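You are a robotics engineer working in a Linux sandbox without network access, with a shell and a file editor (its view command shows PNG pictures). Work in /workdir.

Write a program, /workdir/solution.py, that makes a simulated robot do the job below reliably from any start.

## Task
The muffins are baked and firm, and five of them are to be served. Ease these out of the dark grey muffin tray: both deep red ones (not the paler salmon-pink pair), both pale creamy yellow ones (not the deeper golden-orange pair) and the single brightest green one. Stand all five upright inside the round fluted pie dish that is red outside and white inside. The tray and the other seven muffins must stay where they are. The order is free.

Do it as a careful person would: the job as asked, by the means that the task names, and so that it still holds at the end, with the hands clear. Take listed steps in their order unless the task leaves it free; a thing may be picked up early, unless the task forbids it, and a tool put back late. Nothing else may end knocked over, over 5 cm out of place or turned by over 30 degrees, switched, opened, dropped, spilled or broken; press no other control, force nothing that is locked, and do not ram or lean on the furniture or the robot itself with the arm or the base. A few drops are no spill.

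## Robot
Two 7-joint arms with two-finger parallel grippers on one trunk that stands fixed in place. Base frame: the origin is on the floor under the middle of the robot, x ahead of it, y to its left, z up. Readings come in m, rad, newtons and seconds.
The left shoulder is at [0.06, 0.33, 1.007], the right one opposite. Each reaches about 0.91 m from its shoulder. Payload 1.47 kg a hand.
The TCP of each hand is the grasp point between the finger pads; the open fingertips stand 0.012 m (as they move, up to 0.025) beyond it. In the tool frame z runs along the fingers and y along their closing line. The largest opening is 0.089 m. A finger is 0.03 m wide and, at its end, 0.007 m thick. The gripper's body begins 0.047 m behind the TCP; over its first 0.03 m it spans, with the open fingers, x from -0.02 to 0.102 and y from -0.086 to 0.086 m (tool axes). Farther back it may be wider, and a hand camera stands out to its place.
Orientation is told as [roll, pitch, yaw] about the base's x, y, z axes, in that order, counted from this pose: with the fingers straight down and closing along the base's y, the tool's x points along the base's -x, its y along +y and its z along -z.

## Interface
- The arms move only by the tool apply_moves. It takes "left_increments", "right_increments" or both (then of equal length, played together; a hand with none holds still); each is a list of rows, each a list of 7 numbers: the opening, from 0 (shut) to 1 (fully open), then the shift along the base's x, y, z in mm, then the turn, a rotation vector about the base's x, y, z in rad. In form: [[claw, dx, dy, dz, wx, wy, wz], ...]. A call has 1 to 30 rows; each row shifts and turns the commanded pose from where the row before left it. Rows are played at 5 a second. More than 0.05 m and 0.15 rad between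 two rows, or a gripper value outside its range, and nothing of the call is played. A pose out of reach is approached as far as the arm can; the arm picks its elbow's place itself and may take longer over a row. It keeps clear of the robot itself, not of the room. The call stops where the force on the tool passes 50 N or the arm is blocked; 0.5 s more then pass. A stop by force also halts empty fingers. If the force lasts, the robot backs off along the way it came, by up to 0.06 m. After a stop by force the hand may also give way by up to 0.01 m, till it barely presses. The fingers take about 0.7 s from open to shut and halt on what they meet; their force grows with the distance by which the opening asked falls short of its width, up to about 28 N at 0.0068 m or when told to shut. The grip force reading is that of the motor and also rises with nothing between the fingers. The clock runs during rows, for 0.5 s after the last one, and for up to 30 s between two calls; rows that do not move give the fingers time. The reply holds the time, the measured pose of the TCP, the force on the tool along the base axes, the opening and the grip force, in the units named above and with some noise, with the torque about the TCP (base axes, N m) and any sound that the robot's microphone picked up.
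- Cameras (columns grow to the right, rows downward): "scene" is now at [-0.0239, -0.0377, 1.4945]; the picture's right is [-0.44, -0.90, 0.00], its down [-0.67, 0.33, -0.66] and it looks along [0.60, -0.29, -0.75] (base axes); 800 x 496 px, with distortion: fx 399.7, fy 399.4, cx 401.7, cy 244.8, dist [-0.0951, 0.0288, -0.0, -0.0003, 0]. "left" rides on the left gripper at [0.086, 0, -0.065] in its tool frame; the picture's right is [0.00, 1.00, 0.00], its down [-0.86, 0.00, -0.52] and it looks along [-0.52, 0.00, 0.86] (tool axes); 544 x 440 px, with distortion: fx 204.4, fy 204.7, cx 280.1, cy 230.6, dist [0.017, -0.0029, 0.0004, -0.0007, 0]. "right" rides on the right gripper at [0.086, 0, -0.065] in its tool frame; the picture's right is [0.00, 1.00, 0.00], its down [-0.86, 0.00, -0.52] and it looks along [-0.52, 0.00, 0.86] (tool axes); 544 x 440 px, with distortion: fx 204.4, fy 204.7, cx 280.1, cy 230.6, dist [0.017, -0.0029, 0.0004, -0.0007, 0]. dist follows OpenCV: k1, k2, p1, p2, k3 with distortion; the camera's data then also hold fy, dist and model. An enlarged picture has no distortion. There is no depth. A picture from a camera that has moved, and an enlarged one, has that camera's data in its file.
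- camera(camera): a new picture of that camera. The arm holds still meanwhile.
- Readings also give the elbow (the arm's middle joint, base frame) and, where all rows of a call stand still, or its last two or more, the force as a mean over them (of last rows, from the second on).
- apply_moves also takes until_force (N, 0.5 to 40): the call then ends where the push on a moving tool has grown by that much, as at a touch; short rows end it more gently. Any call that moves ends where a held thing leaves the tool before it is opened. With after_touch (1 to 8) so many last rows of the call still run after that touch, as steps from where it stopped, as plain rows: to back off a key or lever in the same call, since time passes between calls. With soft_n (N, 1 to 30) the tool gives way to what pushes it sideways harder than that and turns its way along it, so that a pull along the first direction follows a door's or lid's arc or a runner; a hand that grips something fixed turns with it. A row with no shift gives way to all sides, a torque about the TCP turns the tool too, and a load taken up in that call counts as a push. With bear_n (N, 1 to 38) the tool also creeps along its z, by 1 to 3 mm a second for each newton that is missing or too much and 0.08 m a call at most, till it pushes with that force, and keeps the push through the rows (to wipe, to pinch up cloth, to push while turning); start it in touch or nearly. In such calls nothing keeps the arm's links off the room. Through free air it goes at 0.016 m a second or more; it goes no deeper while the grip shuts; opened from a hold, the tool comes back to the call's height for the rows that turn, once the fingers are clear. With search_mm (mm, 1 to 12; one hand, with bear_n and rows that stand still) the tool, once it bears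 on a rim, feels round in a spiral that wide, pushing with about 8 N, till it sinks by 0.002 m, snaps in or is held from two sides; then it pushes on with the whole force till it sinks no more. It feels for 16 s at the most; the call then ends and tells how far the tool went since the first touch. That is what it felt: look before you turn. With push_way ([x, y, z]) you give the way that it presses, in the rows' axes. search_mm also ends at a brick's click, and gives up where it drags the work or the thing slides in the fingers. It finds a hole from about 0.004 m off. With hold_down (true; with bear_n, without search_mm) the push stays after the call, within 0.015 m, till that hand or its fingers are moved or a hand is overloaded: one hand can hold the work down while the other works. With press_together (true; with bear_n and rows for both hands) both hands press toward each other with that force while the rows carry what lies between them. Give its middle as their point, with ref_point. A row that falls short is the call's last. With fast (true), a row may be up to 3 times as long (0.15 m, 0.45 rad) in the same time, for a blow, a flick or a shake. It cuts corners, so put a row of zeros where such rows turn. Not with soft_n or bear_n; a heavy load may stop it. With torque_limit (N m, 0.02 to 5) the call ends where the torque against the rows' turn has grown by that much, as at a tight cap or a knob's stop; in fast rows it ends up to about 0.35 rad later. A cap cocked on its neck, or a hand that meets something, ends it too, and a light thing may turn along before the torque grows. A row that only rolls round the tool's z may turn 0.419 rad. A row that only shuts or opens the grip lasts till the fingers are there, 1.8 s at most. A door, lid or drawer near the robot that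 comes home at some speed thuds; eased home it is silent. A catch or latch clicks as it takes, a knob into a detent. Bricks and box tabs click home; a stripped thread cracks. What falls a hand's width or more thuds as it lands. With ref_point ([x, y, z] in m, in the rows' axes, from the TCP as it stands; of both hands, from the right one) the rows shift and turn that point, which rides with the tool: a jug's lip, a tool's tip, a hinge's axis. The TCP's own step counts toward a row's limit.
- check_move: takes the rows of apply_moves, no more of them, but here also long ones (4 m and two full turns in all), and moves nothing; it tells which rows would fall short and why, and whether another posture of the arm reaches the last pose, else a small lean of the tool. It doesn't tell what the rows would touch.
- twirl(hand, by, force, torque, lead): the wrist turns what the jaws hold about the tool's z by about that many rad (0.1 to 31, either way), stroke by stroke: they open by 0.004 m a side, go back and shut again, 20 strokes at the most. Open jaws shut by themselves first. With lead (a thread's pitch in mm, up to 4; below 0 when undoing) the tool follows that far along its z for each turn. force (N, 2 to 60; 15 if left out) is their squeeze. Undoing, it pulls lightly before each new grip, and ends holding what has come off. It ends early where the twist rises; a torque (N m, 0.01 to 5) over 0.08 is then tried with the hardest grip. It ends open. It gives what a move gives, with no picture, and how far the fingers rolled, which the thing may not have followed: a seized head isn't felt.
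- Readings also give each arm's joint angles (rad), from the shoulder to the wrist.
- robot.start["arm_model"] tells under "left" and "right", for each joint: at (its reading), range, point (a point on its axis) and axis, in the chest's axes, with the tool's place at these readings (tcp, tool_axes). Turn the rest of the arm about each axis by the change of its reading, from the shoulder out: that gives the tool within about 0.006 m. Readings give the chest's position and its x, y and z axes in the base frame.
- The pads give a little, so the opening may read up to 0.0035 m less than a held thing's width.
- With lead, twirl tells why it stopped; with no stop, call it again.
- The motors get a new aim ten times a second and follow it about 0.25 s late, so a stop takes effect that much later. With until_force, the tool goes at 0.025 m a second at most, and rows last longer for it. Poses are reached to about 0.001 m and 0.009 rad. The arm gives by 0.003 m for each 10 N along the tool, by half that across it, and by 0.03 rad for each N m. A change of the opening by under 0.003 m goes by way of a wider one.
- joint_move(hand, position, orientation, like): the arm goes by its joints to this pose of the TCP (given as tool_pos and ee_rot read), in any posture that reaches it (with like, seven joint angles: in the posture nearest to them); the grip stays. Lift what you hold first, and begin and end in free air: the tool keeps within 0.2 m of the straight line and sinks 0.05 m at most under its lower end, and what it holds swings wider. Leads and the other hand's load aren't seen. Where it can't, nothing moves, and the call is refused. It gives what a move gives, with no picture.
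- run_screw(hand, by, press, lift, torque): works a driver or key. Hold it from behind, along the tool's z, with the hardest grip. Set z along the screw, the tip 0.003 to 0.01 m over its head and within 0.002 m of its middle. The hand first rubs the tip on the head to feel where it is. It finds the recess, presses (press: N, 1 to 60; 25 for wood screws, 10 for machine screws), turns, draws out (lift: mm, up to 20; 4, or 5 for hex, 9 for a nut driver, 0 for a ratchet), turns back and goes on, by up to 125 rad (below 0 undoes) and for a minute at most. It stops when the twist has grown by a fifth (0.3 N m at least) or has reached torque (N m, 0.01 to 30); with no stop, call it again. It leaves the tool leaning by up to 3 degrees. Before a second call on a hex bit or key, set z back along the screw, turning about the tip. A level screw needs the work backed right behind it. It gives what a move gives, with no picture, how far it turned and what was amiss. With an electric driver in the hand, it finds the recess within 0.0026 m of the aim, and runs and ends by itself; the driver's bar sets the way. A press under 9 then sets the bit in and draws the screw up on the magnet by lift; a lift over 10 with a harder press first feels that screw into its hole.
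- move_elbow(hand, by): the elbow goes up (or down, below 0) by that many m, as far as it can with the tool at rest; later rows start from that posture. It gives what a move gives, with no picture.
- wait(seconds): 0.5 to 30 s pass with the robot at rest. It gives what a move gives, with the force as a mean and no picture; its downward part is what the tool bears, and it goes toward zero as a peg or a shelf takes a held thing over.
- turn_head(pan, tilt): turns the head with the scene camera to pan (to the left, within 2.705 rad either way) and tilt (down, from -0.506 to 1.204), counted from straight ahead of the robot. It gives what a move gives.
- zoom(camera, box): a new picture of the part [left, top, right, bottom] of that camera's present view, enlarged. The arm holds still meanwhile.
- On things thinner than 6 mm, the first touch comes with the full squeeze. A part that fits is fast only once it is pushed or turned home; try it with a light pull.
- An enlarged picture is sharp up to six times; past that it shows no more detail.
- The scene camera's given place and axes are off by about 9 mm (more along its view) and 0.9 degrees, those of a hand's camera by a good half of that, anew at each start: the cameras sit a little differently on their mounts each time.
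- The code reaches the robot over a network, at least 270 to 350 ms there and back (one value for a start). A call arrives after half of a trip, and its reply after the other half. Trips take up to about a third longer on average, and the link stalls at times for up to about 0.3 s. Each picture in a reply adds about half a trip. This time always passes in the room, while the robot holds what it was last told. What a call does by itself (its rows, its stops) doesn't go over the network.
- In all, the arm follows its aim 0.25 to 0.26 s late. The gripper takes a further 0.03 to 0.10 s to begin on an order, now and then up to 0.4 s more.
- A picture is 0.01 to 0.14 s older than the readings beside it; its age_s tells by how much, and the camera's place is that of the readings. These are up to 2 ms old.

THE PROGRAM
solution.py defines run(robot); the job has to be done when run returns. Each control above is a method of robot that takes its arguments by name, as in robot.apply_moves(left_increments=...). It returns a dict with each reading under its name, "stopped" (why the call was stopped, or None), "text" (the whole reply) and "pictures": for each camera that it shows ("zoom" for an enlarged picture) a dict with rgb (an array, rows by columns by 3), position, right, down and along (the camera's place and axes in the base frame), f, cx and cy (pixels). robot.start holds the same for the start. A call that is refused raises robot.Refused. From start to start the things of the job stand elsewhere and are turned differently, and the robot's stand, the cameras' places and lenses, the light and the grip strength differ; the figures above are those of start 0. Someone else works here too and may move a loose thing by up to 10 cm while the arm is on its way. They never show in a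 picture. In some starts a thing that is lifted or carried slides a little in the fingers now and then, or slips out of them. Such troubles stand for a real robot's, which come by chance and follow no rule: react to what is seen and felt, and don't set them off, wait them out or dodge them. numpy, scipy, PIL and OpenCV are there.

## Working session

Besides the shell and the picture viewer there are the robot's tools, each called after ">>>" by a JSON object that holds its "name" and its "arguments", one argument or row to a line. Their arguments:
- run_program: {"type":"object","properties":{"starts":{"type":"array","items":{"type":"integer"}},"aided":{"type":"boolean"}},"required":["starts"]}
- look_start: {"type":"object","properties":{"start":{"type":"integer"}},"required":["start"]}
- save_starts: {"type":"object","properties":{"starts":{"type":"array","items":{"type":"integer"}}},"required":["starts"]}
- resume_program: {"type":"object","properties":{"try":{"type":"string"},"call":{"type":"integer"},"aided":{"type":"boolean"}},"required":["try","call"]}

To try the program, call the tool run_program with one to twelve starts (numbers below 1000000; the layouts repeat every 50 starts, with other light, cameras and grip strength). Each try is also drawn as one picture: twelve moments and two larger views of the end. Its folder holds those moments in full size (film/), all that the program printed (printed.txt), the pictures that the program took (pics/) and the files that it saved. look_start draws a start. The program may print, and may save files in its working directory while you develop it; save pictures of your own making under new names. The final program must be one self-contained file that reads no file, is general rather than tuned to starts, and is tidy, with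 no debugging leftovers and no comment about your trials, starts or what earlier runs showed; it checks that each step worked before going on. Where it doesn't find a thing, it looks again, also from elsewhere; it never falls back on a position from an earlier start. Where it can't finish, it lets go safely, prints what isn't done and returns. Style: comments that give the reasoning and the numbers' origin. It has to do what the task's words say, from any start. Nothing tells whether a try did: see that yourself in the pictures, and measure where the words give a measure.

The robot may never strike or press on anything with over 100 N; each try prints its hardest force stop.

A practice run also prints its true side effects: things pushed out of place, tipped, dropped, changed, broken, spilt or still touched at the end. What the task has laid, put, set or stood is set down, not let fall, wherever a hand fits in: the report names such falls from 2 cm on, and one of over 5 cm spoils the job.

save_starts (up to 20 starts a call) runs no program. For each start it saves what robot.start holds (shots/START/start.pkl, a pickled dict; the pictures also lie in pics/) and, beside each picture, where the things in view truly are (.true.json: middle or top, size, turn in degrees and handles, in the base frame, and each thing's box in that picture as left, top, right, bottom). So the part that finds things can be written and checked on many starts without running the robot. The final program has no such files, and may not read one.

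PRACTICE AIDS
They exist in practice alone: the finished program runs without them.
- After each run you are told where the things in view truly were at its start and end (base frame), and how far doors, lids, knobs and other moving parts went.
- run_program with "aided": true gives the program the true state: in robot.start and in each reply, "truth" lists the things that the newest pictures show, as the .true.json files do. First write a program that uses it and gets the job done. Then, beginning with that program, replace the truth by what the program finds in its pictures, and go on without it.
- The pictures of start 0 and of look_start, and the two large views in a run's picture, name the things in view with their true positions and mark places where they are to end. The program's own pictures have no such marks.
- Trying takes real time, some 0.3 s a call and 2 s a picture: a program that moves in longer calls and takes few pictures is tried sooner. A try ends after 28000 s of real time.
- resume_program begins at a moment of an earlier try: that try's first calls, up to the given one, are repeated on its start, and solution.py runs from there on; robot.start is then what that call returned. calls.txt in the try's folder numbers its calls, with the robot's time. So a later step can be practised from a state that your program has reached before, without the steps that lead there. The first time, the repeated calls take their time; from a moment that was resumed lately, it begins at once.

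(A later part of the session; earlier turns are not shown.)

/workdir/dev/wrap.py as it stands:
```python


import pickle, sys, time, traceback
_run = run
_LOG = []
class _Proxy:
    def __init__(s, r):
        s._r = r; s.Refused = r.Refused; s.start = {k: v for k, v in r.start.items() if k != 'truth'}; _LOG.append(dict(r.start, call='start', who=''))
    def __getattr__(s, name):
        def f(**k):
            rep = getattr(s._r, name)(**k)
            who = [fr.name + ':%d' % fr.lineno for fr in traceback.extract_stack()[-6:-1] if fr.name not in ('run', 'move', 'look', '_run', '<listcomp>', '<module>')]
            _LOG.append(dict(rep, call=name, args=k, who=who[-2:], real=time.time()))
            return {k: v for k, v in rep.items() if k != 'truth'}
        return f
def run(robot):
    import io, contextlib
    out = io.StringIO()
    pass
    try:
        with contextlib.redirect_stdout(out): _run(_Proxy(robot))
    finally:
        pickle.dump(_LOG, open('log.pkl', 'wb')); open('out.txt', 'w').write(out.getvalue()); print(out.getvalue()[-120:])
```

View /workdir/dev/m.png

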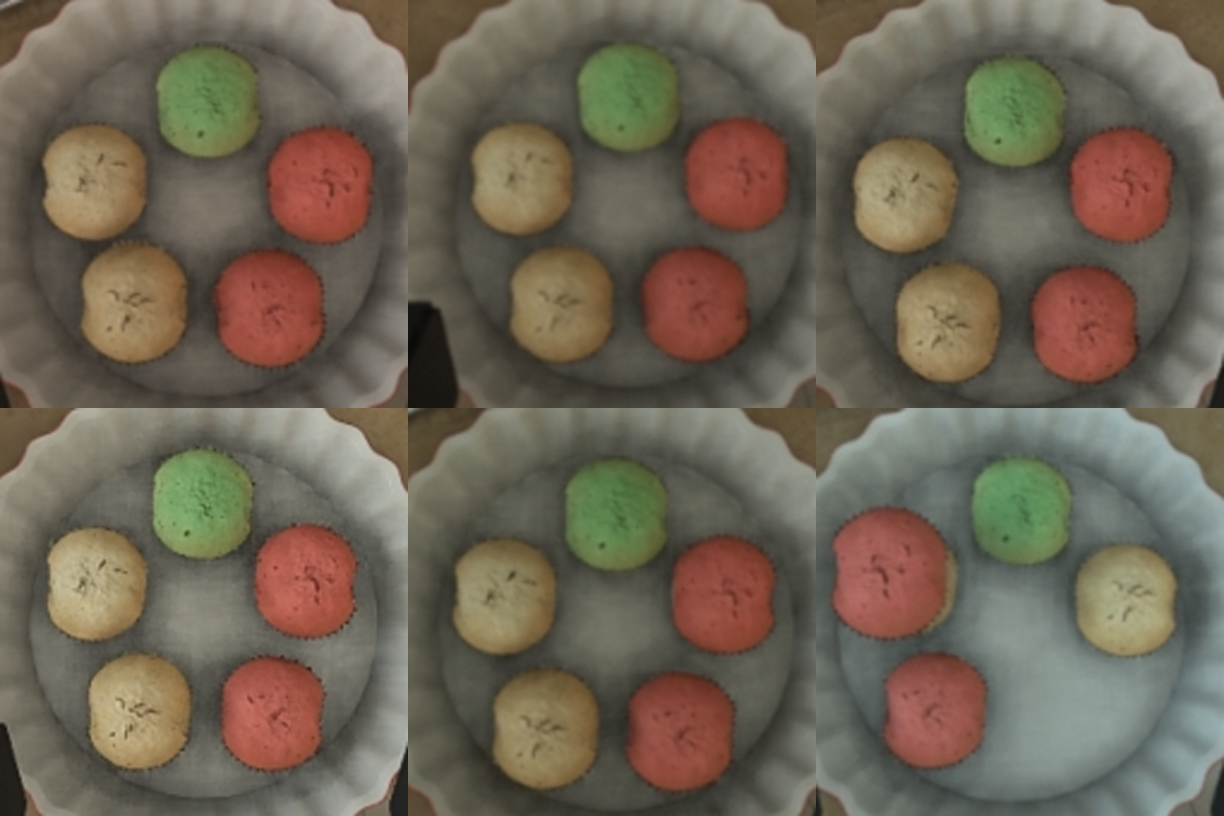

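```bash
cd /workdir; ls; ls dev runs | head -150; wc -l dev/p1.py dev/p2.py dev/p3.py dev/wrap.py
```

```text
dev
pics
runs
shots
solution.py
start0
dev:
an.py
cal.pkl
e1.py
e10.py
e11.py
e2.py
e3.py
e4.py
e5.py
e6.py
e7.py
e8.py
e9.py
lib.py
m.png
mont.py
p1.py
p2.py
p3.py
p3_013.py
r9.py
summ.py
summ2.py
t1.py
t2.py
t3.py
t4.py
t5.py
t6.py
t7.py
t8.py
v0.py
v1.py
v2.py
var.py
wrap.py

runs:
003_start0
004_start7
005_start7
006_start7
007_start7
008_start12
008_start7
009_start12
009_start7
010_start1
010_start10
010_start14
010_start16
010_start3
010_start6
010_start8
010_start9
011_start0
011_start12
011_start18
011_start2
011_start21
011_start27
011_start33
011_start5
011_start7
011_start8
012_start0
012_start1
012_start10
012_start12
012_start16
012_start27
012_start3
012_start36
012_start4
012_start7
013_start11
013_start13
013_start14
013_start15
013_start17
013_start18
013_start19
013_start2
013_start5
013_start6
013_start8
013_start9
014_start1
014_start17
014_start18
014_start2
014_start21
014_start22
014_start36
014_start4
015_start1
015_start17
015_start18
015_start2
015_start21
015_start22
015_start36
015_start4
016_start20
016_start24
016_start25
016_start26
016_start29
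016_start38
017_start128
017_start2
017_start20
017_start217
017_start318
017_start423
017_start530
017_start631
017_start732
017_start837
  305 dev/p1.py
   82 dev/p2.py
  252 dev/p3.py
   23 dev/wrap.py
  662 total
```

```bash
cd /workdir; cat dev/p1.py
```

```text
from collections import namedtuple
from itertools import combinations

import cv2
import numpy as np
from scipy.ndimage import gaussian_filter1d
from scipy.optimize import least_squares
from scipy.spatial.transform import Rotation

PITCH = 0.0835
MUFFIN_R = 0.031
DISH_R = 0.127
DISH_DEPTH = 0.038
FULL_OPEN = 0.0888
CAMERA_AT = np.array([0.086, 0.0, -0.065])
CAMERA_AXES = np.array([[0.0, 1.0, 0.0], [-0.8555, 0.0, -0.5178], [-0.5178, 0.0, 0.8555]])


def reach(opening):
    return np.interp(opening, [0.0, 0.0443, 0.0532, 0.0619, 0.071, 0.0801, 0.0888],
                     [0.0243, 0.0236, 0.0225, 0.0207, 0.0185, 0.0159, 0.0124])


def xyz(place, z):
    place = np.asarray(place)
    return np.stack([place.real, place.imag, np.broadcast_to(z, place.shape)], -1)


def ring(count):
    return np.exp(2j * np.pi * np.arange(count) / count)


class View:
    def __init__(self, picture, mount=np.zeros(6), opening=None):
        self.picture = picture
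        self.lens = np.array([[picture["f"], 0, picture["cx"]],
                              [0, picture.get("fy", picture["f"]), picture["cy"]], [0, 0, 1.0]])
        self.dist = np.array(picture.get("dist", np.zeros(5)), float)
        self.rgb = np.asarray(picture["rgb"], np.float32) + 4.0
        self.correct(mount)
        if opening is not None:
            self.rgb[self._gripper(opening, mount)] = np.nan

    def correct(self, mount):
        axes = np.array([self.picture[k] for k in ("right", "down", "along")], float)
        self.origin = np.array(self.picture["position"], float) + mount[:3] @ axes
        self.axes = Rotation.from_rotvec(mount[3:]).as_matrix() @ axes

    def _image_of(self, local):
        depth = np.maximum(local[..., 2], 1e-6)
        x, y = local[..., 0] / depth, local[..., 1] / depth
        r2 = np.minimum(x * x + y * y, 4.0)
        k1, k2, p1, p2, k3 = self.dist
        gain = 1 + r2 * (k1 + r2 * (k2 + r2 * k3))
        u = self.lens[0, 0] * (x * gain + 2 * p1 * x * y + p2 * (r2 + 2 * x * x)) + self.lens[0, 2]
        v = self.lens[1, 1] * (y * gain + p1 * (r2 + 2 * y * y) + 2 * p2 * x * y) + self.lens[1, 2]
        return np.where((r2 < 4.0)[..., None], np.stack([u, v], -1), -99.0)

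    def _gripper(self, opening, mount):
        mask = np.zeros(self.rgb.shape[:2], np.uint8)
        turn = Rotation.from_rotvec(mount[3:]).as_matrix()
        inner, tip = opening / 2, reach(opening)
        finger = [(inner, tip), (inner + 0.007, tip), (inner, tip - 0.04), (inner + 0.016, tip - 0.035)]
        link = [(inner + 0.003, tip - 0.04), (inner + 0.018, tip - 0.035), (inner + 0.04, tip - 0.068), (inner - 0.002, -0.047)]
        for side in (-1, 1):
            for part in (finger, link):
                corners = np.array([(x, side * y, z) for y, z in part for x in (-0.015, 0.015)])
                local = ((corners - CAMERA_AT) @ CAMERA_AXES.T - mount[:3]) @ turn.T
                image = (local / local[:, 2:]) @ self.lens[:2].T
                cv2.fillConvexPoly(mask, cv2.convexHull(image.astype(np.int32)), 1)
        mask[int(self.lens[1, 2] + 0.75 * self.lens[1, 1]):] = 1
        return cv2.dilate(mask, np.ones((7, 7), np.uint8)) > 0

    def pixels(self, place, z):
        return self._image_of((xyz(place, z) - self.origin) @ self.axes.T)

    def colours(self, place, z):
        uv = self.pixels(np.atleast_2d(place), z).astype(np.float32)
        return cv2.remap(self.rgb, uv, None, cv2.INTER_LINEAR, borderValue=(np.nan,) * 3).reshape(np.shape(place) + (3,))

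    def shifted(self, place, z, new_z):
        foot = complex(*self.origin[:2])
        return foot + (place - foot) * (self.origin[2] - new_z) / (self.origin[2] - z)


def grid(middle, half, step):
    steps = np.arange(-half, half + step / 2, step)
    return middle + steps[:, None] + 1j * steps[None, :]


def around(image, radius, step, count):
    """The image as read at `count` points on a circle round each of its pixels."""
    pad = int(radius / step) + 2
    padded = np.pad(image, pad, constant_values=np.nan)
    rows, cols = image.shape
    offsets = ring(count) * radius / step + pad * (1 + 1j)
    return np.stack([padded[i:i + rows, j:j + cols]
                     for i, j in zip(np.rint(offsets.real).astype(int), np.rint(offsets.imag).astype(int))])


def peaks(places, score, apart, least, most):
    score = np.nan_to_num(score, nan=-np.inf)
    found = []
    while len(found) < most and score.max() > least:
        found.append(places.flat[score.argmax()])
        score[np.abs(places - found[-1]) < apart] = -np.inf
    return np.array(found, complex)


def similarity(source, target):
    """Least-squares factor and offset with target = factor * source + offset."""
    spread = source - source.mean()
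    factor = np.vdot(spread, target - target.mean()) / np.vdot(spread, spread).real
    return factor, target.mean() - factor * source.mean()


def warmth(rgb):
    return rgb[..., :2].max(-1) - rgb[..., 2]


def spots_on_dark(view, middle, half, z):
    step = 0.003
    places = grid(middle, half, step)
    rgb = cv2.GaussianBlur(view.colours(places, z), (3, 3), 0)
    warm = np.maximum(warmth(rgb), 0)
    inside = around(warm, 0.015, step, 8)
    outside = np.nan_to_num(around(warm, 0.040, step, 16))
    score = (inside.min(0) - np.sort(outside, 0)[-3]) / np.nanmedian(view.rgb)
    score = cv2.GaussianBlur(np.nan_to_num(np.maximum(score, 0)), (0, 0), 1.5)
    return peaks(places, score, 0.045, 0.02, 24)


def fit_circle(points, centre, radius, slack):
    """Robust circle through edge points: centre, radius and which points lie on it."""
    def errors(c):
        return np.abs(points - complex(c[0], c[1])) - c[2]
    c = least_squares(errors, [centre.real, centre.imag, radius], loss="cauchy", f_scale=slack / 2, x_scale=slack).x
    return complex(c[0], c[1]), c[2], np.abs(errors(c)) < slack


def outline(view, centre, z, feature, radius, spans, slack, least, rays=48):
    for span in spans:
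        radii = radius + np.linspace(-span, span, 41)
        profile = feature(view.colours(centre + ring(rays)[:, None] * radii, z))
        seen = np.isfinite(profile).all(1)
        if seen.sum() < rays / 4:
            return None
        fall = -gaussian_filter1d(profile[seen], 0.7 * slack / (radii[1] - radii[0]), axis=1, order=1, mode="nearest")
        at = fall.argmax(1)
        good = (at > 0) & (at < len(radii) - 1) & (np.maximum(fall, 0).sum(1) > least)
        if good.sum() < rays / 4:
            return None
        points = centre + ring(rays)[seen][good] * radii[at[good]]
        centre, radius, on = fit_circle(points, centre, radius, slack)
    return centre, radius, on.sum() / rays, seen.mean()


CELLS = np.array([complex(i - 1.5, j - 1) for j in range(3) for i in range(4)])


def fit_lattice(spots):
    """Best 4 x 3 lattice through the spots: (spots on it, middle, step along the long side)."""
    best = (0, 0.0, None, None)
    for origin in spots:
        for step in spots - origin:
            if not 0.75 * PITCH < abs(step) < 1.3 * PITCH:
                continue
            start = origin
            for _ in range(2):
                cell = (spots - start) / step
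                index = np.rint(cell)
                on = (np.abs(cell - index) < 0.2) & (np.abs(index) < 3.7)
                if on.sum() < 4:
                    break
                step, start = similarity(index[on], spots[on])
            else:
                middles = np.array([complex(i - 1.5, j - 1) for i in range(4) for j in range(3)])
                misses = np.abs(cell[:, None, None] - middles[:, None] - CELLS).min(0)
                counts = (misses < 0.2).sum(1)
                k = counts.argmax()
                fit = (counts[k], -np.minimum(misses[k], 0.2).sum(), start + middles[k] * step, step)
                best = max(best, fit, key=lambda f: f[:2])
    return best[0], best[2], best[3]


def brightness(rgb):
    return np.log(rgb.max(-1))


def muffin_in_cup(view, guess, z):
    found = outline(view, guess, z, brightness, MUFFIN_R, (0.009, 0.004), 0.0012, 0.0)
    if found and found[2] > 0.6 and abs(found[1] - MUFFIN_R) < 0.004:
        return found


def calibrate(views, places, z):
    """Camera mount, muffin places, their height and the pixels left over, from several views."""
    def errors(q):
        misses = [q[:6] / ([0.005] * 3 + [0.009] * 3), (q[7:] - guess[7:]) / 0.05]
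        for view, (which, pixels) in zip(views, sightings):
            view.correct(q[:6])
            misses.append((view.pixels((q[7::2] + 1j * q[8::2])[which], q[6]) - pixels).ravel() / 0.5)
        return np.concatenate(misses)

    q = guess = np.concatenate([np.zeros(6), [z], np.column_stack([places.real, places.imag]).ravel()])
    for rough in (True, False):
        sightings = []
        for view in views:
            starts = places
            if rough:
                spots = np.append(spots_on_dark(view, places.mean(), 0.25, z), np.inf)
                nearest = spots[np.abs(spots[:, None] - places).argmin(0)]
                starts = np.where(np.abs(nearest - places) < 0.03, nearest, places)
            fits = [muffin_in_cup(view, start, z) for start in starts]
            which = [k for k, fit in enumerate(fits) if fit]
            if len(which) < 5:
                return q[:6], places, z, np.inf
            sightings.append((which, view.pixels(np.array([fits[k][0] for k in which]), z)))
        q = least_squares(errors, q, loss="soft_l1", f_scale=2.0, x_scale=0.001).x
        left = errors(q)[30:] * 0.5
        places, z = q[7::2] + 1j * q[8::2], q[6]
    return q[:6], places, z, np.sqrt(np.mean(left ** 2))


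def tint(rgb):
    return np.log(rgb[..., 1:] / rgb[..., :1])


def whiteness(rgb):
    return np.log(rgb.min(-1))


def dish_guesses(view, middle, half, z):
    step = 0.005
    places = grid(middle, half + DISH_R, step)
    rgb = cv2.GaussianBlur(view.colours(places, z), (3, 3), 0)
    white = whiteness(rgb)
    inside = np.where(np.log(rgb.max(-1)) - white > 0.45, -np.inf, white)
    edge = np.clip(around(inside, DISH_R - 0.009, step, 40) - around(white, DISH_R + 0.011, step, 40), -0.15, 0.4) / 0.4
    score = np.nansum(edge, 0) / np.maximum(np.isfinite(edge).sum(0), 16)
    score = cv2.GaussianBlur(score, (3, 3), 0)
    return peaks(places, score, 0.06, 0.4, 4)


def dish_rim(view, guess, z):
    found = outline(view, guess, z, whiteness, DISH_R, (0.018, 0.009), 0.004, 0.0, rays=96)
    if found and found[2] > max(0.3, 0.7 * found[3]) and abs(found[1] - DISH_R) < 0.012:
        return found


def red_outside(view, centre, z):
    toward = complex(*view.origin[:2]) - centre
    rays = toward / abs(toward) * np.exp(1j * np.linspace(-0.9, 0.9, 15))
    wall = view.colours(centre + rays[:, None] * (DISH_R + np.linspace(0, 0.02, 11)), z)
    return (tint(wall)[..., 0] < -0.6).any(1).mean()


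def red_dish(view, middle, half, z):
    for level in (z, z - 0.025, z + 0.025):
        for guess in dish_guesses(view, middle, half, level):
            found = dish_rim(view, guess, level)
            if found:
                true_z = view.origin[2] - (view.origin[2] - level) * DISH_R / found[1]
                centre = view.shifted(found[0], level, true_z)
                if red_outside(view, centre, true_z) > 0.5:
                    return centre


DISC = np.outer(ring(16), [0.006, 0.011, 0.015, 0.019]).ravel()


def tint_at(view, place, z):
    tints = tint(view.colours(place + DISC, z + 0.006))
    seen = np.isfinite(tints).all(1)
    return np.median(tints[seen], 0) if seen.mean() > 0.4 else np.full(2, np.nan)


def choose(tints):
    order = np.argsort(tints[:, 0])
    warm = order[4:8][np.argsort(tints[order[4:8], 1])]
    gaps = [*np.diff(tints[order, 0])[[1, 3, 7, 10]], tints[warm[2], 1] - tints[warm[1], 1]]
    if np.isfinite(tints).all() and min(gaps) > 0.03:
        return {"red": list(order[:2]), "yellow": list(warm[2:]), "green": [order[-1]]}


def saturation(rgb):
    return np.log(rgb.max(-1) / rgb.min(-1))


def muffins_on_white(view, centre, z):
    step = 0.002
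    places = grid(centre, DISH_R, step)
    strong = saturation(cv2.GaussianBlur(view.colours(places, z), (5, 5), 0))
    within = (np.abs(places - centre) < DISH_R - 0.01) & np.isfinite(strong)
    if within.sum() < 500:
        return []
    white = np.percentile(strong[within], 25)
    coloured = (within & (strong > white + 0.14)).astype(np.uint8)
    coloured = cv2.morphologyEx(coloured, cv2.MORPH_CLOSE, np.ones((3, 3), np.uint8))
    depth = cv2.GaussianBlur(cv2.distanceTransform(coloured, cv2.DIST_L2, 5) * step, (5, 5), 0)
    found = []
    for guess in peaks(places, depth, 0.04, 0.012, 7):
        fit = outline(view, guess, z, saturation, MUFFIN_R, (0.012, 0.006), 0.002, 0.0)
        found.append(fit if fit and abs(fit[0] - guess) < 0.015 else (guess, 0.0, 0.0, 0.0))
    return found
```

```bash
cd /workdir; cat dev/p2.py; cat dev/p3.py; cat dev/wrap.py; cat dev/an.py; cat dev/lib.py; cat dev/mont.py
```

```text
Pose = namedtuple("Pose", "place z heading lean opening")


class GiveUp(Exception):
    """The job cannot be carried on."""


def tool_axes(heading, lean):
    return Rotation.from_euler("ZY", [heading, -lean], degrees=True).as_matrix() @ np.diag([1.0, -1.0, -1.0])


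def corner(opening):
    return np.array([-0.015, 0.0, reach(opening)])


def heading_at(place):
    offset = place - complex(0.06, -0.33)
    return np.degrees(np.angle(offset)) + np.interp(abs(offset), [0.45, 0.62], [50, 0])


class Arm:
    def __init__(self, robot):
        self.robot = robot
        self.mount = np.zeros(6)
        self._read(robot.start)
        self.pose = self.measured()._replace(opening=FULL_OPEN)

    def _read(self, reply):
        self.tcp = np.array(reply["right_tool_pos"], float)
        self.axes = Rotation.from_euler("xyz", reply["right_ee_rot"]).as_matrix() @ np.diag([-1.0, 1.0, -1.0])
        self.opening = reply["right_opening"]
        self.grip = reply["right_gripper_force"]
        self.load = np.linalg.norm(reply["right_wrist_force"])
        self.stopped = reply.get("stopped")
        self.aim = self.tcp, self.axes

    def measured(self):
        x, y, z = self.tcp + self.axes @ corner(self.opening)
        heading = (np.degrees(np.arctan2(self.axes[0, 1], -self.axes[1, 1])) + 135) % 360 - 135
        return Pose(complex(x, y), z, heading, np.degrees(np.arcsin(self.axes[2, 0])), self.opening)

    def move(self, *waypoints, pace=0.04, rest=0, pressing=False, **options):
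        poses = [self.pose]
        for change in waypoints:
            start = poses[-1]
            goal = start._replace(**{k: v for k, v in change.items() if k != "pace"})
            way = np.hypot(abs(goal.place - start.place), goal.z - start.z)
            turn = np.hypot(goal.heading - start.heading, goal.lean - start.lean)
            count = int(np.ceil(max(way / change.get("pace", pace), turn / 7.5, 1) - 1e-6))
            poses += [Pose(*(a + (b - a) * k / count for a, b in zip(start[:4], goal)), goal.opening)
                      for k in range(1, count + 1)]
        poses = poses[1:] + poses[-1:] * rest
        rows, (tcp, axes) = [], self.aim
        for pose in poses:
            new_axes = tool_axes(pose.heading, pose.lean)
            new_tcp = xyz(pose.place, pose.z) - new_axes @ corner(pose.opening)
            turn = Rotation.from_matrix(new_axes @ axes.T).as_rotvec()
            parts = int(max(np.linalg.norm(new_tcp - tcp) / 0.049, np.linalg.norm(turn) / 0.149)) + 1
            rows += [[min(pose.opening / FULL_OPEN, 1), *(np.append((new_tcp - tcp) * 1000, turn) / parts).tolist()]] * parts
            tcp, axes = new_tcp, new_axes
        for first in range(0, len(rows), 30):
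            self._read(self.robot.apply_moves(right_increments=rows[first:first + 30], **options))
            if self.stopped:
                break
        self.pose = poses[-1]
        arrived = not self.stopped and np.linalg.norm(self.tcp - tcp) < 0.007
        if not arrived:
            self.pose = self.measured()._replace(opening=self.pose.opening)
        elif pressing:
            self.aim = tcp, axes
        return arrived

    def look(self):
        return View(self.robot.camera(camera="right")["pictures"]["right"], self.mount, self.opening)

    def look_at(self, place, z, heading, lean, distance):
        axes = tool_axes(heading, lean)
        x, y, z = xyz(place, z) + axes @ (corner(FULL_OPEN) - CAMERA_AT - distance * CAMERA_AXES[2])
        self.move(dict(place=complex(x, y), z=z, heading=heading, lean=lean, opening=FULL_OPEN))
        return self.look()


LEAN = 45
WIDE = 0.064
PINCH = 0.044
HOLD = 0.047
GRIP_HEIGHT = 0.011
HOVER = 0.043
CARRY = 0.038
RIM_HEIGHT = 0.026
RING = 0.063
ENTRY = [(1, 61), (2, 61), (3, 55.5), (3, 55.5), (6, 55.5), (8, 52), (10, 52), (12, 48.5), (13, 48.5)] + [(15, 44)] * 3
RESEAT = [(12, 53)] * 3 + [(14, 49.5), (15, 49.5)] + [(16, 44)] * 3


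class Job:
    def __init__(self, robot):
        self.robot = robot
        self.arm = Arm(robot)
        self.served = []
        self.home = self.arm.pose

    def scene_views(self):
        if not self.served:
            yield View(self.robot.start["pictures"]["scene"])
        for pose in (self.arm.pose, self.home, self.home._replace(place=self.home.place - 0.25j, z=self.home.z + 0.08)):
            self.arm.move(dict(pose._asdict(), opening=self.arm.pose.opening))
            for pan, tilt in [(-0.6, 0.7), (-1.1, 0.7), (0.0, 0.8), (0.6, 0.7)]:
                self.robot.turn_head(pan=pan, tilt=tilt)
                yield View(self.robot.camera(camera="scene")["pictures"]["scene"])

    def spot_tray(self):
        def views():
            pictures = self.robot.start["pictures"]
            yield View(pictures["right"], opening=self.arm.opening)
            yield from self.scene_views()
        level = self.robot.start["chest position"][2]
        for view in views():
            count, middle, step = fit_lattice(spots_on_dark(view, 0.55 - 0.2j, 0.65, level))
            if count >= 7:
                z = view.origin[2] - (view.origin[2] - level) * PITCH / abs(step)
                return view.shifted(middle, level, z), z
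        raise GiveUp("the muffin tray was not found")

    def survey(self):
        middle, z = self.spot_tray()
        for attempt in range(4):
            facing = heading_at(middle)
            views = [self.arm.look_at(middle, z, heading, lean, distance) for heading, lean, distance in
                     [(170, 8, 0.27), ((170 + facing) / 2, 20, 0.25), (facing, 31, 0.29), (facing, LEAN, 0.19)]]
            count, found, step = fit_lattice(spots_on_dark(views[2], middle, 0.35, z))
            if count < 7:
                continue
            middle, places = found, found + step * CELLS
            mount, places, level, error = calibrate(views, places, z)
            tints = np.nanmedian([[tint_at(view, p, level) for p in places] for view in views], 0)
            self.wanted = choose(tints)
            if error < 0.5 and self.wanted:
                self.arm.mount, self.cups, self.tints = mount, places, tints
                self.rim_z, self.top = level, level + 0.0015
                self.in_cup = set(range(12))
                return
        raise GiveUp("the twelve muffins could not be told apart")

    def track_tray(self, view):
        fits = [muffin_in_cup(view, s, self.rim_z) for s in spots_on_dark(view, self.cups.mean(), 0.3, self.rim_z)]
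        seen = [(f[0], tint_at(view, f[0], self.rim_z)) for f in fits if f]
        pairs = np.array([(self.cups[k], place) for k in range(12) for place, colour in seen
                          if np.linalg.norm(colour - self.tints[k]) < 0.12]).reshape(-1, 2)
        best = np.zeros(len(pairs), bool)
        for a, b in combinations(pairs, 2):
            if abs(a[0] - b[0]) > 0.05 and abs(abs(a[0] - b[0]) - abs(a[1] - b[1])) < 0.004:
                turn = np.exp(1j * np.angle((a[1] - b[1]) / (a[0] - b[0])))
                agree = np.abs((pairs[:, 0] - a[0]) * turn + a[1] - pairs[:, 1]) < 0.005
                best = max(best, agree, key=np.sum)
        unmoved = np.abs(pairs[:, 0] - pairs[:, 1]) < 0.008
        if unmoved.sum() >= max(2, best.sum()):
            best = unmoved
        elif best.sum() < 4:
            return False
        source, target = pairs[best].T
        turn = np.exp(1j * np.angle(similarity(source, target)[0]))
        self.cups = (self.cups - source.mean()) * turn + target.mean()
        return True

    def look_over_tray(self):
        for shift, distance in [(0, 0.29), (0.06, 0.34), (-0.06j, 0.34), (0.06j, 0.34)]:
            middle = self.cups.mean() + shift
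            view = self.arm.look_at(middle, self.top, heading_at(middle), 31, distance)
            if self.track_tray(view):
                return view
        raise GiveUp("the tray is no longer to be seen")

    def spot_dish(self):
        for view in self.scene_views():
            centre = red_dish(view, self.cups.mean(), 0.8, self.top)
            if centre is not None:
                return centre
        raise GiveUp("the pie dish was not found")

    def track_dish(self, view, half=0.15):
        for guess in dish_guesses(view, self.dish, half, self.dish_z):
            found = dish_rim(view, guess, self.dish_z)
            if found:
                return found

    def kind_of(self, colour):
        return min(self.wanted, key=lambda kind: np.linalg.norm(colour - self.tints[self.wanted[kind]].mean(0)))

    def look_in_dish(self):
        for attempt in range(5):
            view = self.arm.look_at(self.dish, self.dish_z, heading_at(self.dish), 35, 0.25)
            found = self.track_dish(view, 0.2)
            if not found:
                self.look_over_tray()
                self.dish = self.spot_dish()
                continue
            z = view.origin[2] - (view.origin[2] - self.dish_z) * DISH_R / found[1]
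            centre = view.shifted(found[0], self.dish_z, z)
            moved = abs(centre - self.dish)
            self.dish, self.dish_z = centre, z
            if moved < 0.035:
                z = self.dish_z - DISH_DEPTH + RIM_HEIGHT
                self.served = [(self.kind_of(tint_at(view, f[0], z)), f[0], f) for f in muffins_on_white(view, centre, z)]
                return
        raise GiveUp("the pie dish could not be seen from above")

    def junction(self, cup):
        step, middle = similarity(CELLS, self.cups)
        options = [CELLS[cup] + 0.5 * complex(i, j) for i in (-1, 1) for j in (-1, 1)]
        places = [middle + step * cell for cell in options if abs(cell.real) < 1.2 and abs(cell.imag) < 0.7]
        return min(places, key=lambda p: abs(p - middle) + 0.1 * abs(p - self.dish))

    def hover_over_cup(self, cup):
        for attempt in range(4):
            self.arm.move(dict(place=self.cups[cup], z=self.top + HOVER, heading=min(heading_at(self.cups[cup]), 50), lean=LEAN, opening=WIDE))
            view = self.arm.look()
            if not self.track_tray(view):
                self.look_over_tray()
            elif abs(self.cups[cup] - self.arm.pose.place) < 0.012:
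                found = muffin_in_cup(view, self.cups[cup], self.rim_z)
                if found and np.linalg.norm(tint_at(view, found[0], self.rim_z) - self.tints[cup]) < 0.15:
                    return found[0]
                return None
        raise GiveUp("the tray does not stay in sight")

    def ease_out(self, cup):
        arm, top = self.arm, self.top
        for attempt in range(5):
            place = self.hover_over_cup(cup)
            if place is None:
                self.in_cup.discard(cup)
                return False
            arm.move(dict(place=place, z=top + 0.004), pace=0.015, rest=1)
            entry = [dict(z=top - depth / 1000, opening=opening / 1000) for depth, opening in ENTRY + 2 * RESEAT]
            if arm.move(*entry, pressing=True, until_force=15):
                arm.move(dict(z=top, pace=0.0045), dict(z=top + 0.030, pace=0.01),
                         dict(place=self.junction(cup), pace=0.02), dict(z=top + 0.02, pace=0.005))
            else:
                arm.move(dict(z=top - 0.004, opening=0.054), dict(z=top + 0.004), pace=0.005)
            arm.move(dict(opening=WIDE))
            found = self.standing_under_hand(self.tints[cup], top)
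            if found is not None:
                self.in_cup.discard(cup)
                return self.take(found, top)
            arm.move(dict(z=top + HOVER))
        return False

    def standing_under_hand(self, colour, base):
        view, z = self.arm.look(), base + RIM_HEIGHT
        found = outline(view, self.arm.pose.place, z, brightness, MUFFIN_R, (0.012, 0.005), 0.002, 0.0)
        print("   stand", found and np.round([abs(found[0] - self.arm.pose.place), *found[1:]], 4))
        if found and found[2] > 0.4 and abs(found[1] - MUFFIN_R) < 0.004 and np.linalg.norm(tint_at(view, found[0], z) - colour) < 0.25:
            return found[0]

    def take(self, place, base):
        arm = self.arm
        arm.move(dict(place=place, z=base + GRIP_HEIGHT, pace=0.006), dict(opening=HOLD), rest=2)
        arm.move(dict(z=base + GRIP_HEIGHT + 0.008, pace=0.004), dict(z=self.top + CARRY, pace=0.015))
        return self.holding()

    def free_spot(self, heading):
        taken = np.array([place for _, place, _ in self.served], complex)
        best = None
        for turn in np.radians(np.arange(-36, 36, 2.0)):
            spots = self.dish + RING * np.exp(1j * (np.radians(heading) + turn)) * ring(5)[[0, 1, 4, 2, 3]]
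            room = np.abs(spots[:, None] - taken).min(1, initial=0.074)
            free = room > 0.066
            score = (free.sum(), room[free].sum() - 0.002 * abs(turn))
            if free.any() and (best is None or score > best[0]):
                best = score, spots[free][0]
        if best:
            return best[1]
        spots = grid(self.dish, RING, 0.003).ravel()
        spots = spots[np.abs(spots - self.dish) < RING]
        return spots[np.abs(spots[:, None] - taken).min(1).argmax()]

    def holding(self):
        if self.arm.grip < 0.9:
            self.arm.move(dict(opening=PINCH - 0.001), rest=2)
        return self.arm.grip >= 0.9

    def set_in_dish(self):
        arm = self.arm
        for attempt in range(4):
            heading = heading_at(self.dish)
            spot = self.free_spot(heading)
            arm.move(dict(place=spot, z=self.top + CARRY, heading=heading), pace=0.035)
            if not self.holding():
                print("   lost", arm.stopped)
                return
            found = self.track_dish(arm.look())
            if not found:
                continue
            shift = found[0] - self.dish
            self.dish += shift
            self.served = [(k, place + shift, f) for k, place, f in self.served]
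            if abs(arm.pose.place - spot - shift) > 0.01:
                continue
            floor = self.dish_z - DISH_DEPTH
            arm.move(dict(place=spot + shift, z=floor + 0.06), dict(z=floor - 0.003), pace=0.005, until_force=2)
            print("   touch", round(arm.pose.z - floor, 4))
            arm.move(dict(opening=0.062), {}, {}, dict(z=floor + 0.04, pace=0.012), dict(z=self.top + HOVER))
            return

    def missing(self):
        kinds = [kind for kind, _, _ in self.served]
        return {kind: len(cups) - kinds.count(kind) for kind, cups in self.wanted.items() if kinds.count(kind) < len(cups)}

    def work(self):
        self.survey()
        self.look_over_tray()
        self.dish, self.dish_z = self.spot_dish(), self.top - 0.012
        for _ in range(9):
            self.look_in_dish()
            print("dish", np.round(self.dish, 3), round(self.dish_z, 4), [(k[0], *np.round(f[1:3], 3).tolist()) for k, _, f in self.served])
            todo = [(cup, kind) for kind in self.missing() for cup in self.wanted[kind] if cup in self.in_cup]
            if not todo:
                return
            light_side = CELLS[sum(self.wanted.values(), [])].mean()
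            cup, kind = min(todo, key=lambda item: (CELLS[item[0]] / light_side).real)
            if self.ease_out(cup):
                self.set_in_dish()


def run(robot):
    job = Job(robot)
    try:
        job.work()
        print("missing", job.missing())
    except GiveUp as reason:
        print("Not done:", reason)


import pickle, sys, time, traceback
_run = run
_LOG = []
class _Proxy:
    def __init__(s, r):
        s._r = r; s.Refused = r.Refused; s.start = {k: v for k, v in r.start.items() if k != 'truth'}; _LOG.append(dict(r.start, call='start', who=''))
    def __getattr__(s, name):
        def f(**k):
            rep = getattr(s._r, name)(**k)
            who = [fr.name + ':%d' % fr.lineno for fr in traceback.extract_stack()[-6:-1] if fr.name not in ('run', 'move', 'look', '_run', '<listcomp>', '<module>')]
            _LOG.append(dict(rep, call=name, args=k, who=who[-2:], real=time.time()))
            return {k: v for k, v in rep.items() if k != 'truth'}
        return f
def run(robot):
    import io, contextlib
    out = io.StringIO()
    pass
    try:
        with contextlib.redirect_stdout(out): _run(_Proxy(robot))
    finally:
        pickle.dump(_LOG, open('log.pkl', 'wb')); open('out.txt', 'w').write(out.getvalue()); print(out.getvalue()[-120:])
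import sys,pickle,numpy as np,glob
sys.path.insert(0,'/workdir/dev')
from lib import rpy2R,corner
def load(d): return pickle.load(open(d+'/log.pkl','rb'))
def walk(L):
    last=L[0]
    for i,d in enumerate(L):
        if 'right_tool_pos' in d: last=d
        c=np.array(last['right_tool_pos'])+rpy2R(last['right_ee_rot'])@corner(last['right_opening'])
        M=[t for t in d.get('truth',[]) if t['name'].endswith('muffin')]
        m=min(M,key=lambda t:np.linalg.norm(np.array(t['centre'])-c)) if M else None
        tin=[t for t in d.get('truth',[]) if t['name']=='muffin tin']
        yield i,d,last,c,m,(tin[0] if tin else None)
def detail(dr,a,b):
    for i,d,l,c,m,tin in walk(load(dr)):
        if a<=i<=b:
            print(i,d['call'][:6],(d['who'] or [''])[-1].split(':')[0][:12],'t%.0f'%l['clock'],'c',np.round(c,3),'o%.0f g%.1f Fz%.1f'%(l['right_opening']*1000,l['right_gripper_force'],l['right_wrist_force'][2]),
              m and (m['name'][:3],np.round((np.array(m['centre'])-c)*1000).astype(int).tolist(),m.get('tilt','')),tin and tin['tilt'],(d.get('stopped') or '')[:28])
if __name__=='__main__':
    if len(sys.argv)>2: detail(sys.argv[1],int(sys.argv[2]),int(sys.argv[3]))
    else:
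      for dr in sorted(glob.glob('runs/%s_*'%sys.argv[1])):
        out=''
        for i,d,l,c,m,tin in walk(load(dr)):
            w=(d['who'] or [''])[-1].split(':')[0]
            if d['call']!='apply_moves' or m is None: continue
            dz=(c[2]-m['centre'][2])*1000; dx=np.linalg.norm(c[:2]-m['centre'][:2])*1000
            if w=='hover_over_cup': out+='\n  %d %s:'%(i,m['name'][:3])
            elif w in('ease_out','take','set_in_dish') and l['right_opening']<0.053: out+=' %s%.0f%s%s'%({'ease_out':'','take':'T','set_in_dish':'D'}[w],dz,'(dx%.0f)'%dx if dx>5 else '',{'':'','the force on the tool c':'*'}.get((d['stopped'] or '')[:23],'!'))+('/%d°'%tin['tilt'] if tin and tin['tilt']>1 else '')
        print(dr,out.replace('\n  ',' | '))
import numpy as np, cv2, pickle
from scipy.spatial.transform import Rotation as Rot
R0=np.diag([-1.,1.,-1.])
def rpy2R(rpy): return Rot.from_euler('xyz',rpy).as_matrix()@R0
def ori(yaw=0,pitch=0,roll=0): return rpy2R([roll,pitch,yaw])
class Arm:
    def __init__(s,robot,hand='right'):
        s.r=robot; s.h=hand; s.last=robot.start; s.claw=min(1,s.last[hand+'_opening']/0.0886); s.sync()
    def sync(s):
        s.p=s.pos.copy(); s.R=s.rot.copy()
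    @property
    def pos(s): return np.array(s.last[s.h+'_tool_pos'])
    @property
    def rot(s): return rpy2R(s.last[s.h+'_ee_rot'])
    @property
    def force(s): return np.array(s.last[s.h+'_wrist_force'])
    @property
    def opening(s): return s.last[s.h+'_opening']
    def show(s,tag=''):
        l=s.last;h=s.h
        print(tag,'t',l['clock'],'pos',l[h+'_tool_pos'],'rot',l[h+'_ee_rot'],'F',l[h+'_wrist_force'],'T',l[h+'_ft_torque'],'open',l[h+'_opening'],'gf',l[h+'_gripper_force'],'stop',l['stopped'],list(l.get('pictures',{})))
    def rows(s,rows,**k):
        s.last=s.r.apply_moves(**{s.h+'_increments':[[float(x) for x in r] for r in rows]},**k); s.claw=rows[-1][0]; return s.last
    def go(s,p=None,R=None,claw=None,step=0.04,astep=0.14,still=0,**k):
        s.sync()
        p=s.p if p is None else np.array(p,float); R=s.R if R is None else R
        claw=s.claw if claw is None else claw
        d=p-s.p; w=Rot.from_matrix(R@s.R.T).as_rotvec()
        n=max(1,int(np.ceil(max(np.linalg.norm(d)/step,np.linalg.norm(w)/astep))))
        rows=[[claw,*(d/n*1000),*(w/n)]]*n+[[claw,0,0,0,0,0,0]]*still
        while rows:
            s.rows(rows[:30],**k); rows=rows[30:]
            if s.last['stopped']: break
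        return s.last
    def grip(s,claw,n=2,**k): return s.rows([[claw,0,0,0,0,0,0]]*n,**k)
def things(rep,name): return [t for t in rep['truth'] if t['name']==name] if isinstance(rep['truth'],list) else None
def save(name,o): pickle.dump(o,open(name+'.pkl','wb'))
def reach(o): return np.interp(o,[0,0.0443,0.0532,0.0581,0.0619,0.0671,0.071,0.0801,0.0888],[.0243,.0236,.0225,.0216,.0207,.0196,.0185,.0159,.0124])
def touch(a,depth=0.03,f=2.5,step=1.0):
    n=int(depth*1000/step)
    while n>0:
        k=min(n,30); n-=k
        r=a.rows([[a.claw,0,0,-step,0,0,0]]*k,until_force=f)
        if r['stopped']: break
    a.show('  touch')
def tr(rep,key='muffin'):
    return [(t['name'],t.get('centre',t.get('top')),t.get('top_z'),t.get('tilt')) for t in rep['truth'] if key in t['name']]
def near(rep,p):
    L=[t for t in rep['truth'] if t['name'].endswith('muffin')]
    t=min(L,key=lambda t:np.linalg.norm(np.array(t['centre'])[:2]-np.array(p)[:2])); return {k:v for k,v in t.items() if k!='box'}
def lean(psi,th):
    return Rot.from_euler('z',psi,degrees=True).as_matrix()@Rot.from_euler('y',-th,degrees=True).as_matrix()@np.diag([1.,-1.,-1.])
def corner(o): return np.array([-0.015,0,reach(o)])
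def cpos(a): return a.pos+a.rot@corner(a.opening)
def sh(a,tag=''):
    l=a.last;h=a.h
    print('%-10s'%tag,'t',l['clock'],'cor',np.round(cpos(a),4),'F',l[h+'_wrist_force'],'open',l[h+'_opening'],'gf',l[h+'_gripper_force'],'elb',np.round(l[h+'_elbow'],2),(l['stopped'] or '')[:70])
def goc(a,c,R,o,**k): return a.go(np.array(c)-R@corner(o),R,claw=min(1,o/0.0888),**k)
def touch(a,depth=0.03,f=2.5,step=1.0):
    n=int(round(depth*1000/step))
    while n>0:
        k=min(n,30); n-=k
        r=a.rows([[a.claw,0,0,-step,0,0,0]]*k,until_force=f)
        if r['stopped']: break
    sh(a,' touch')
def path(a,R,pts,still=2,**k):
    """pts: list of (corner xyz, opening), one row each"""
    a.sync(); p=a.p; rows=[]
    for c,o in pts:
        q=np.array(c)-R@corner(o); rows.append([o/0.0888,*((q-p)*1000),0,0,0]); p=q
    return a.rows(rows+[[rows[-1][0],0,0,0,0,0,0]]*still,**k)
def st(a,xy):
    t=near(a.last,xy); tin=[u for u in a.last['truth'] if u['name']=='muffin tin']
    print('      ',t['name'],t['centre'],'rimz',[c[2] for c in t.get('corners',[])],'top',t.get('top_z'),'tin',[(u['centre'],u.get('tilt')) for u in tin])
import time
LOG=[]
def snap(a,tag,box=None):
    t=time.time()
    r=a.r.camera(camera='right') if box is None else a.r.zoom(camera='right',box=box)
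    d=dict(a.last); d.update(r); d['tag']=tag; LOG.append(d); 
    print('   snap',tag,'real %.1f'%(time.time()-t),[k for k in r if k not in ('text',)][:5],len(r))
    return d
def which(robot,starts):
    k=robot.start['left_tool_pos']
    return min(starts,key=lambda s:np.linalg.norm(np.array(KEYS[s])-k))
KEYS= {0: [0.3621, 0.1493, 1.2271], 1: [0.3523, 0.1704, 1.2693], 2: [0.3437, 0.1875, 1.1965], 3: [0.357, 0.161, 1.1735], 4: [0.3613, 0.1513, 1.1859], 5: [0.3606, 0.1527, 1.2424], 6: [0.3609, 0.1522, 1.2186], 7: [0.3755, 0.1116, 1.1659], 8: [0.3355, 0.2022, 1.2674], 9: [0.367, 0.1364, 1.1833], 10: [0.3386, 0.1971, 1.211], 11: [0.3672, 0.1352, 1.1971], 12: [0.3554, 0.2965, 1.2315], 13: [0.3316, 0.2082, 1.2518], 14: [0.3305, 0.2103, 1.1945], 15: [0.3512, 0.1729, 1.2571], 16: [0.3391, 0.1956, 1.2647], 17: [0.3331, 0.2059, 1.2396], 18: [0.3245, 0.219, 1.2327], 19: [0.3501, 0.1758, 1.2211], 20: [0.3596, 0.1552, 1.1662], 21: [0.3252, 0.2181, 1.2443], 22: [0.337, 0.1994, 1.2625], 23: [0.3535, 0.1684, 1.2431], 24: [0.3425, 0.1901, 1.1976], 25: [0.3529, 0.1698, 1.2211], 26: [0.3627, 0.1475, 1.26], 27: [0.317, 0.2302, 1.1973], 28: [0.3732, 0.1188, 1.1757], 29: [0.3447, 0.1854, 1.2021], 30: [0.349, 0.1771, 1.2317], 31: [0.3529, 0.1696, 1.1944], 32: [0.3548, 0.1658, 1.2103], 33: [0.344, 0.1871, 1.2576], 34: [0.36, 0.1545, 1.1903], 35: [0.3467, 0.1819, 1.2701], 36: [0.4379, 0.4567, 1.1905], 37: [0.3638, 0.1445, 1.2377], 38: [0.3365, 0.3177, 1.2316], 39: [0.3907, 0.2482, 1.2114]}
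import sys
from PIL import Image
fs=sys.argv[3:]; nc=int(sys.argv[1]); sc=float(sys.argv[2])
ims=[Image.open(f).convert('RGB') for f in fs]
ims=[i.resize((int(i.width*sc),int(i.height*sc)),Image.LANCZOS) for i in ims]
w=max(i.width for i in ims);h=max(i.height for i in ims)
W=Image.new('RGB',(w*nc,h*((len(ims)+nc-1)//nc)))
for k,i in enumerate(ims): W.paste(i,((k%nc)*w,(k//nc)*h))
W.save('/workdir/dev/m.png'); print(W.size)
```

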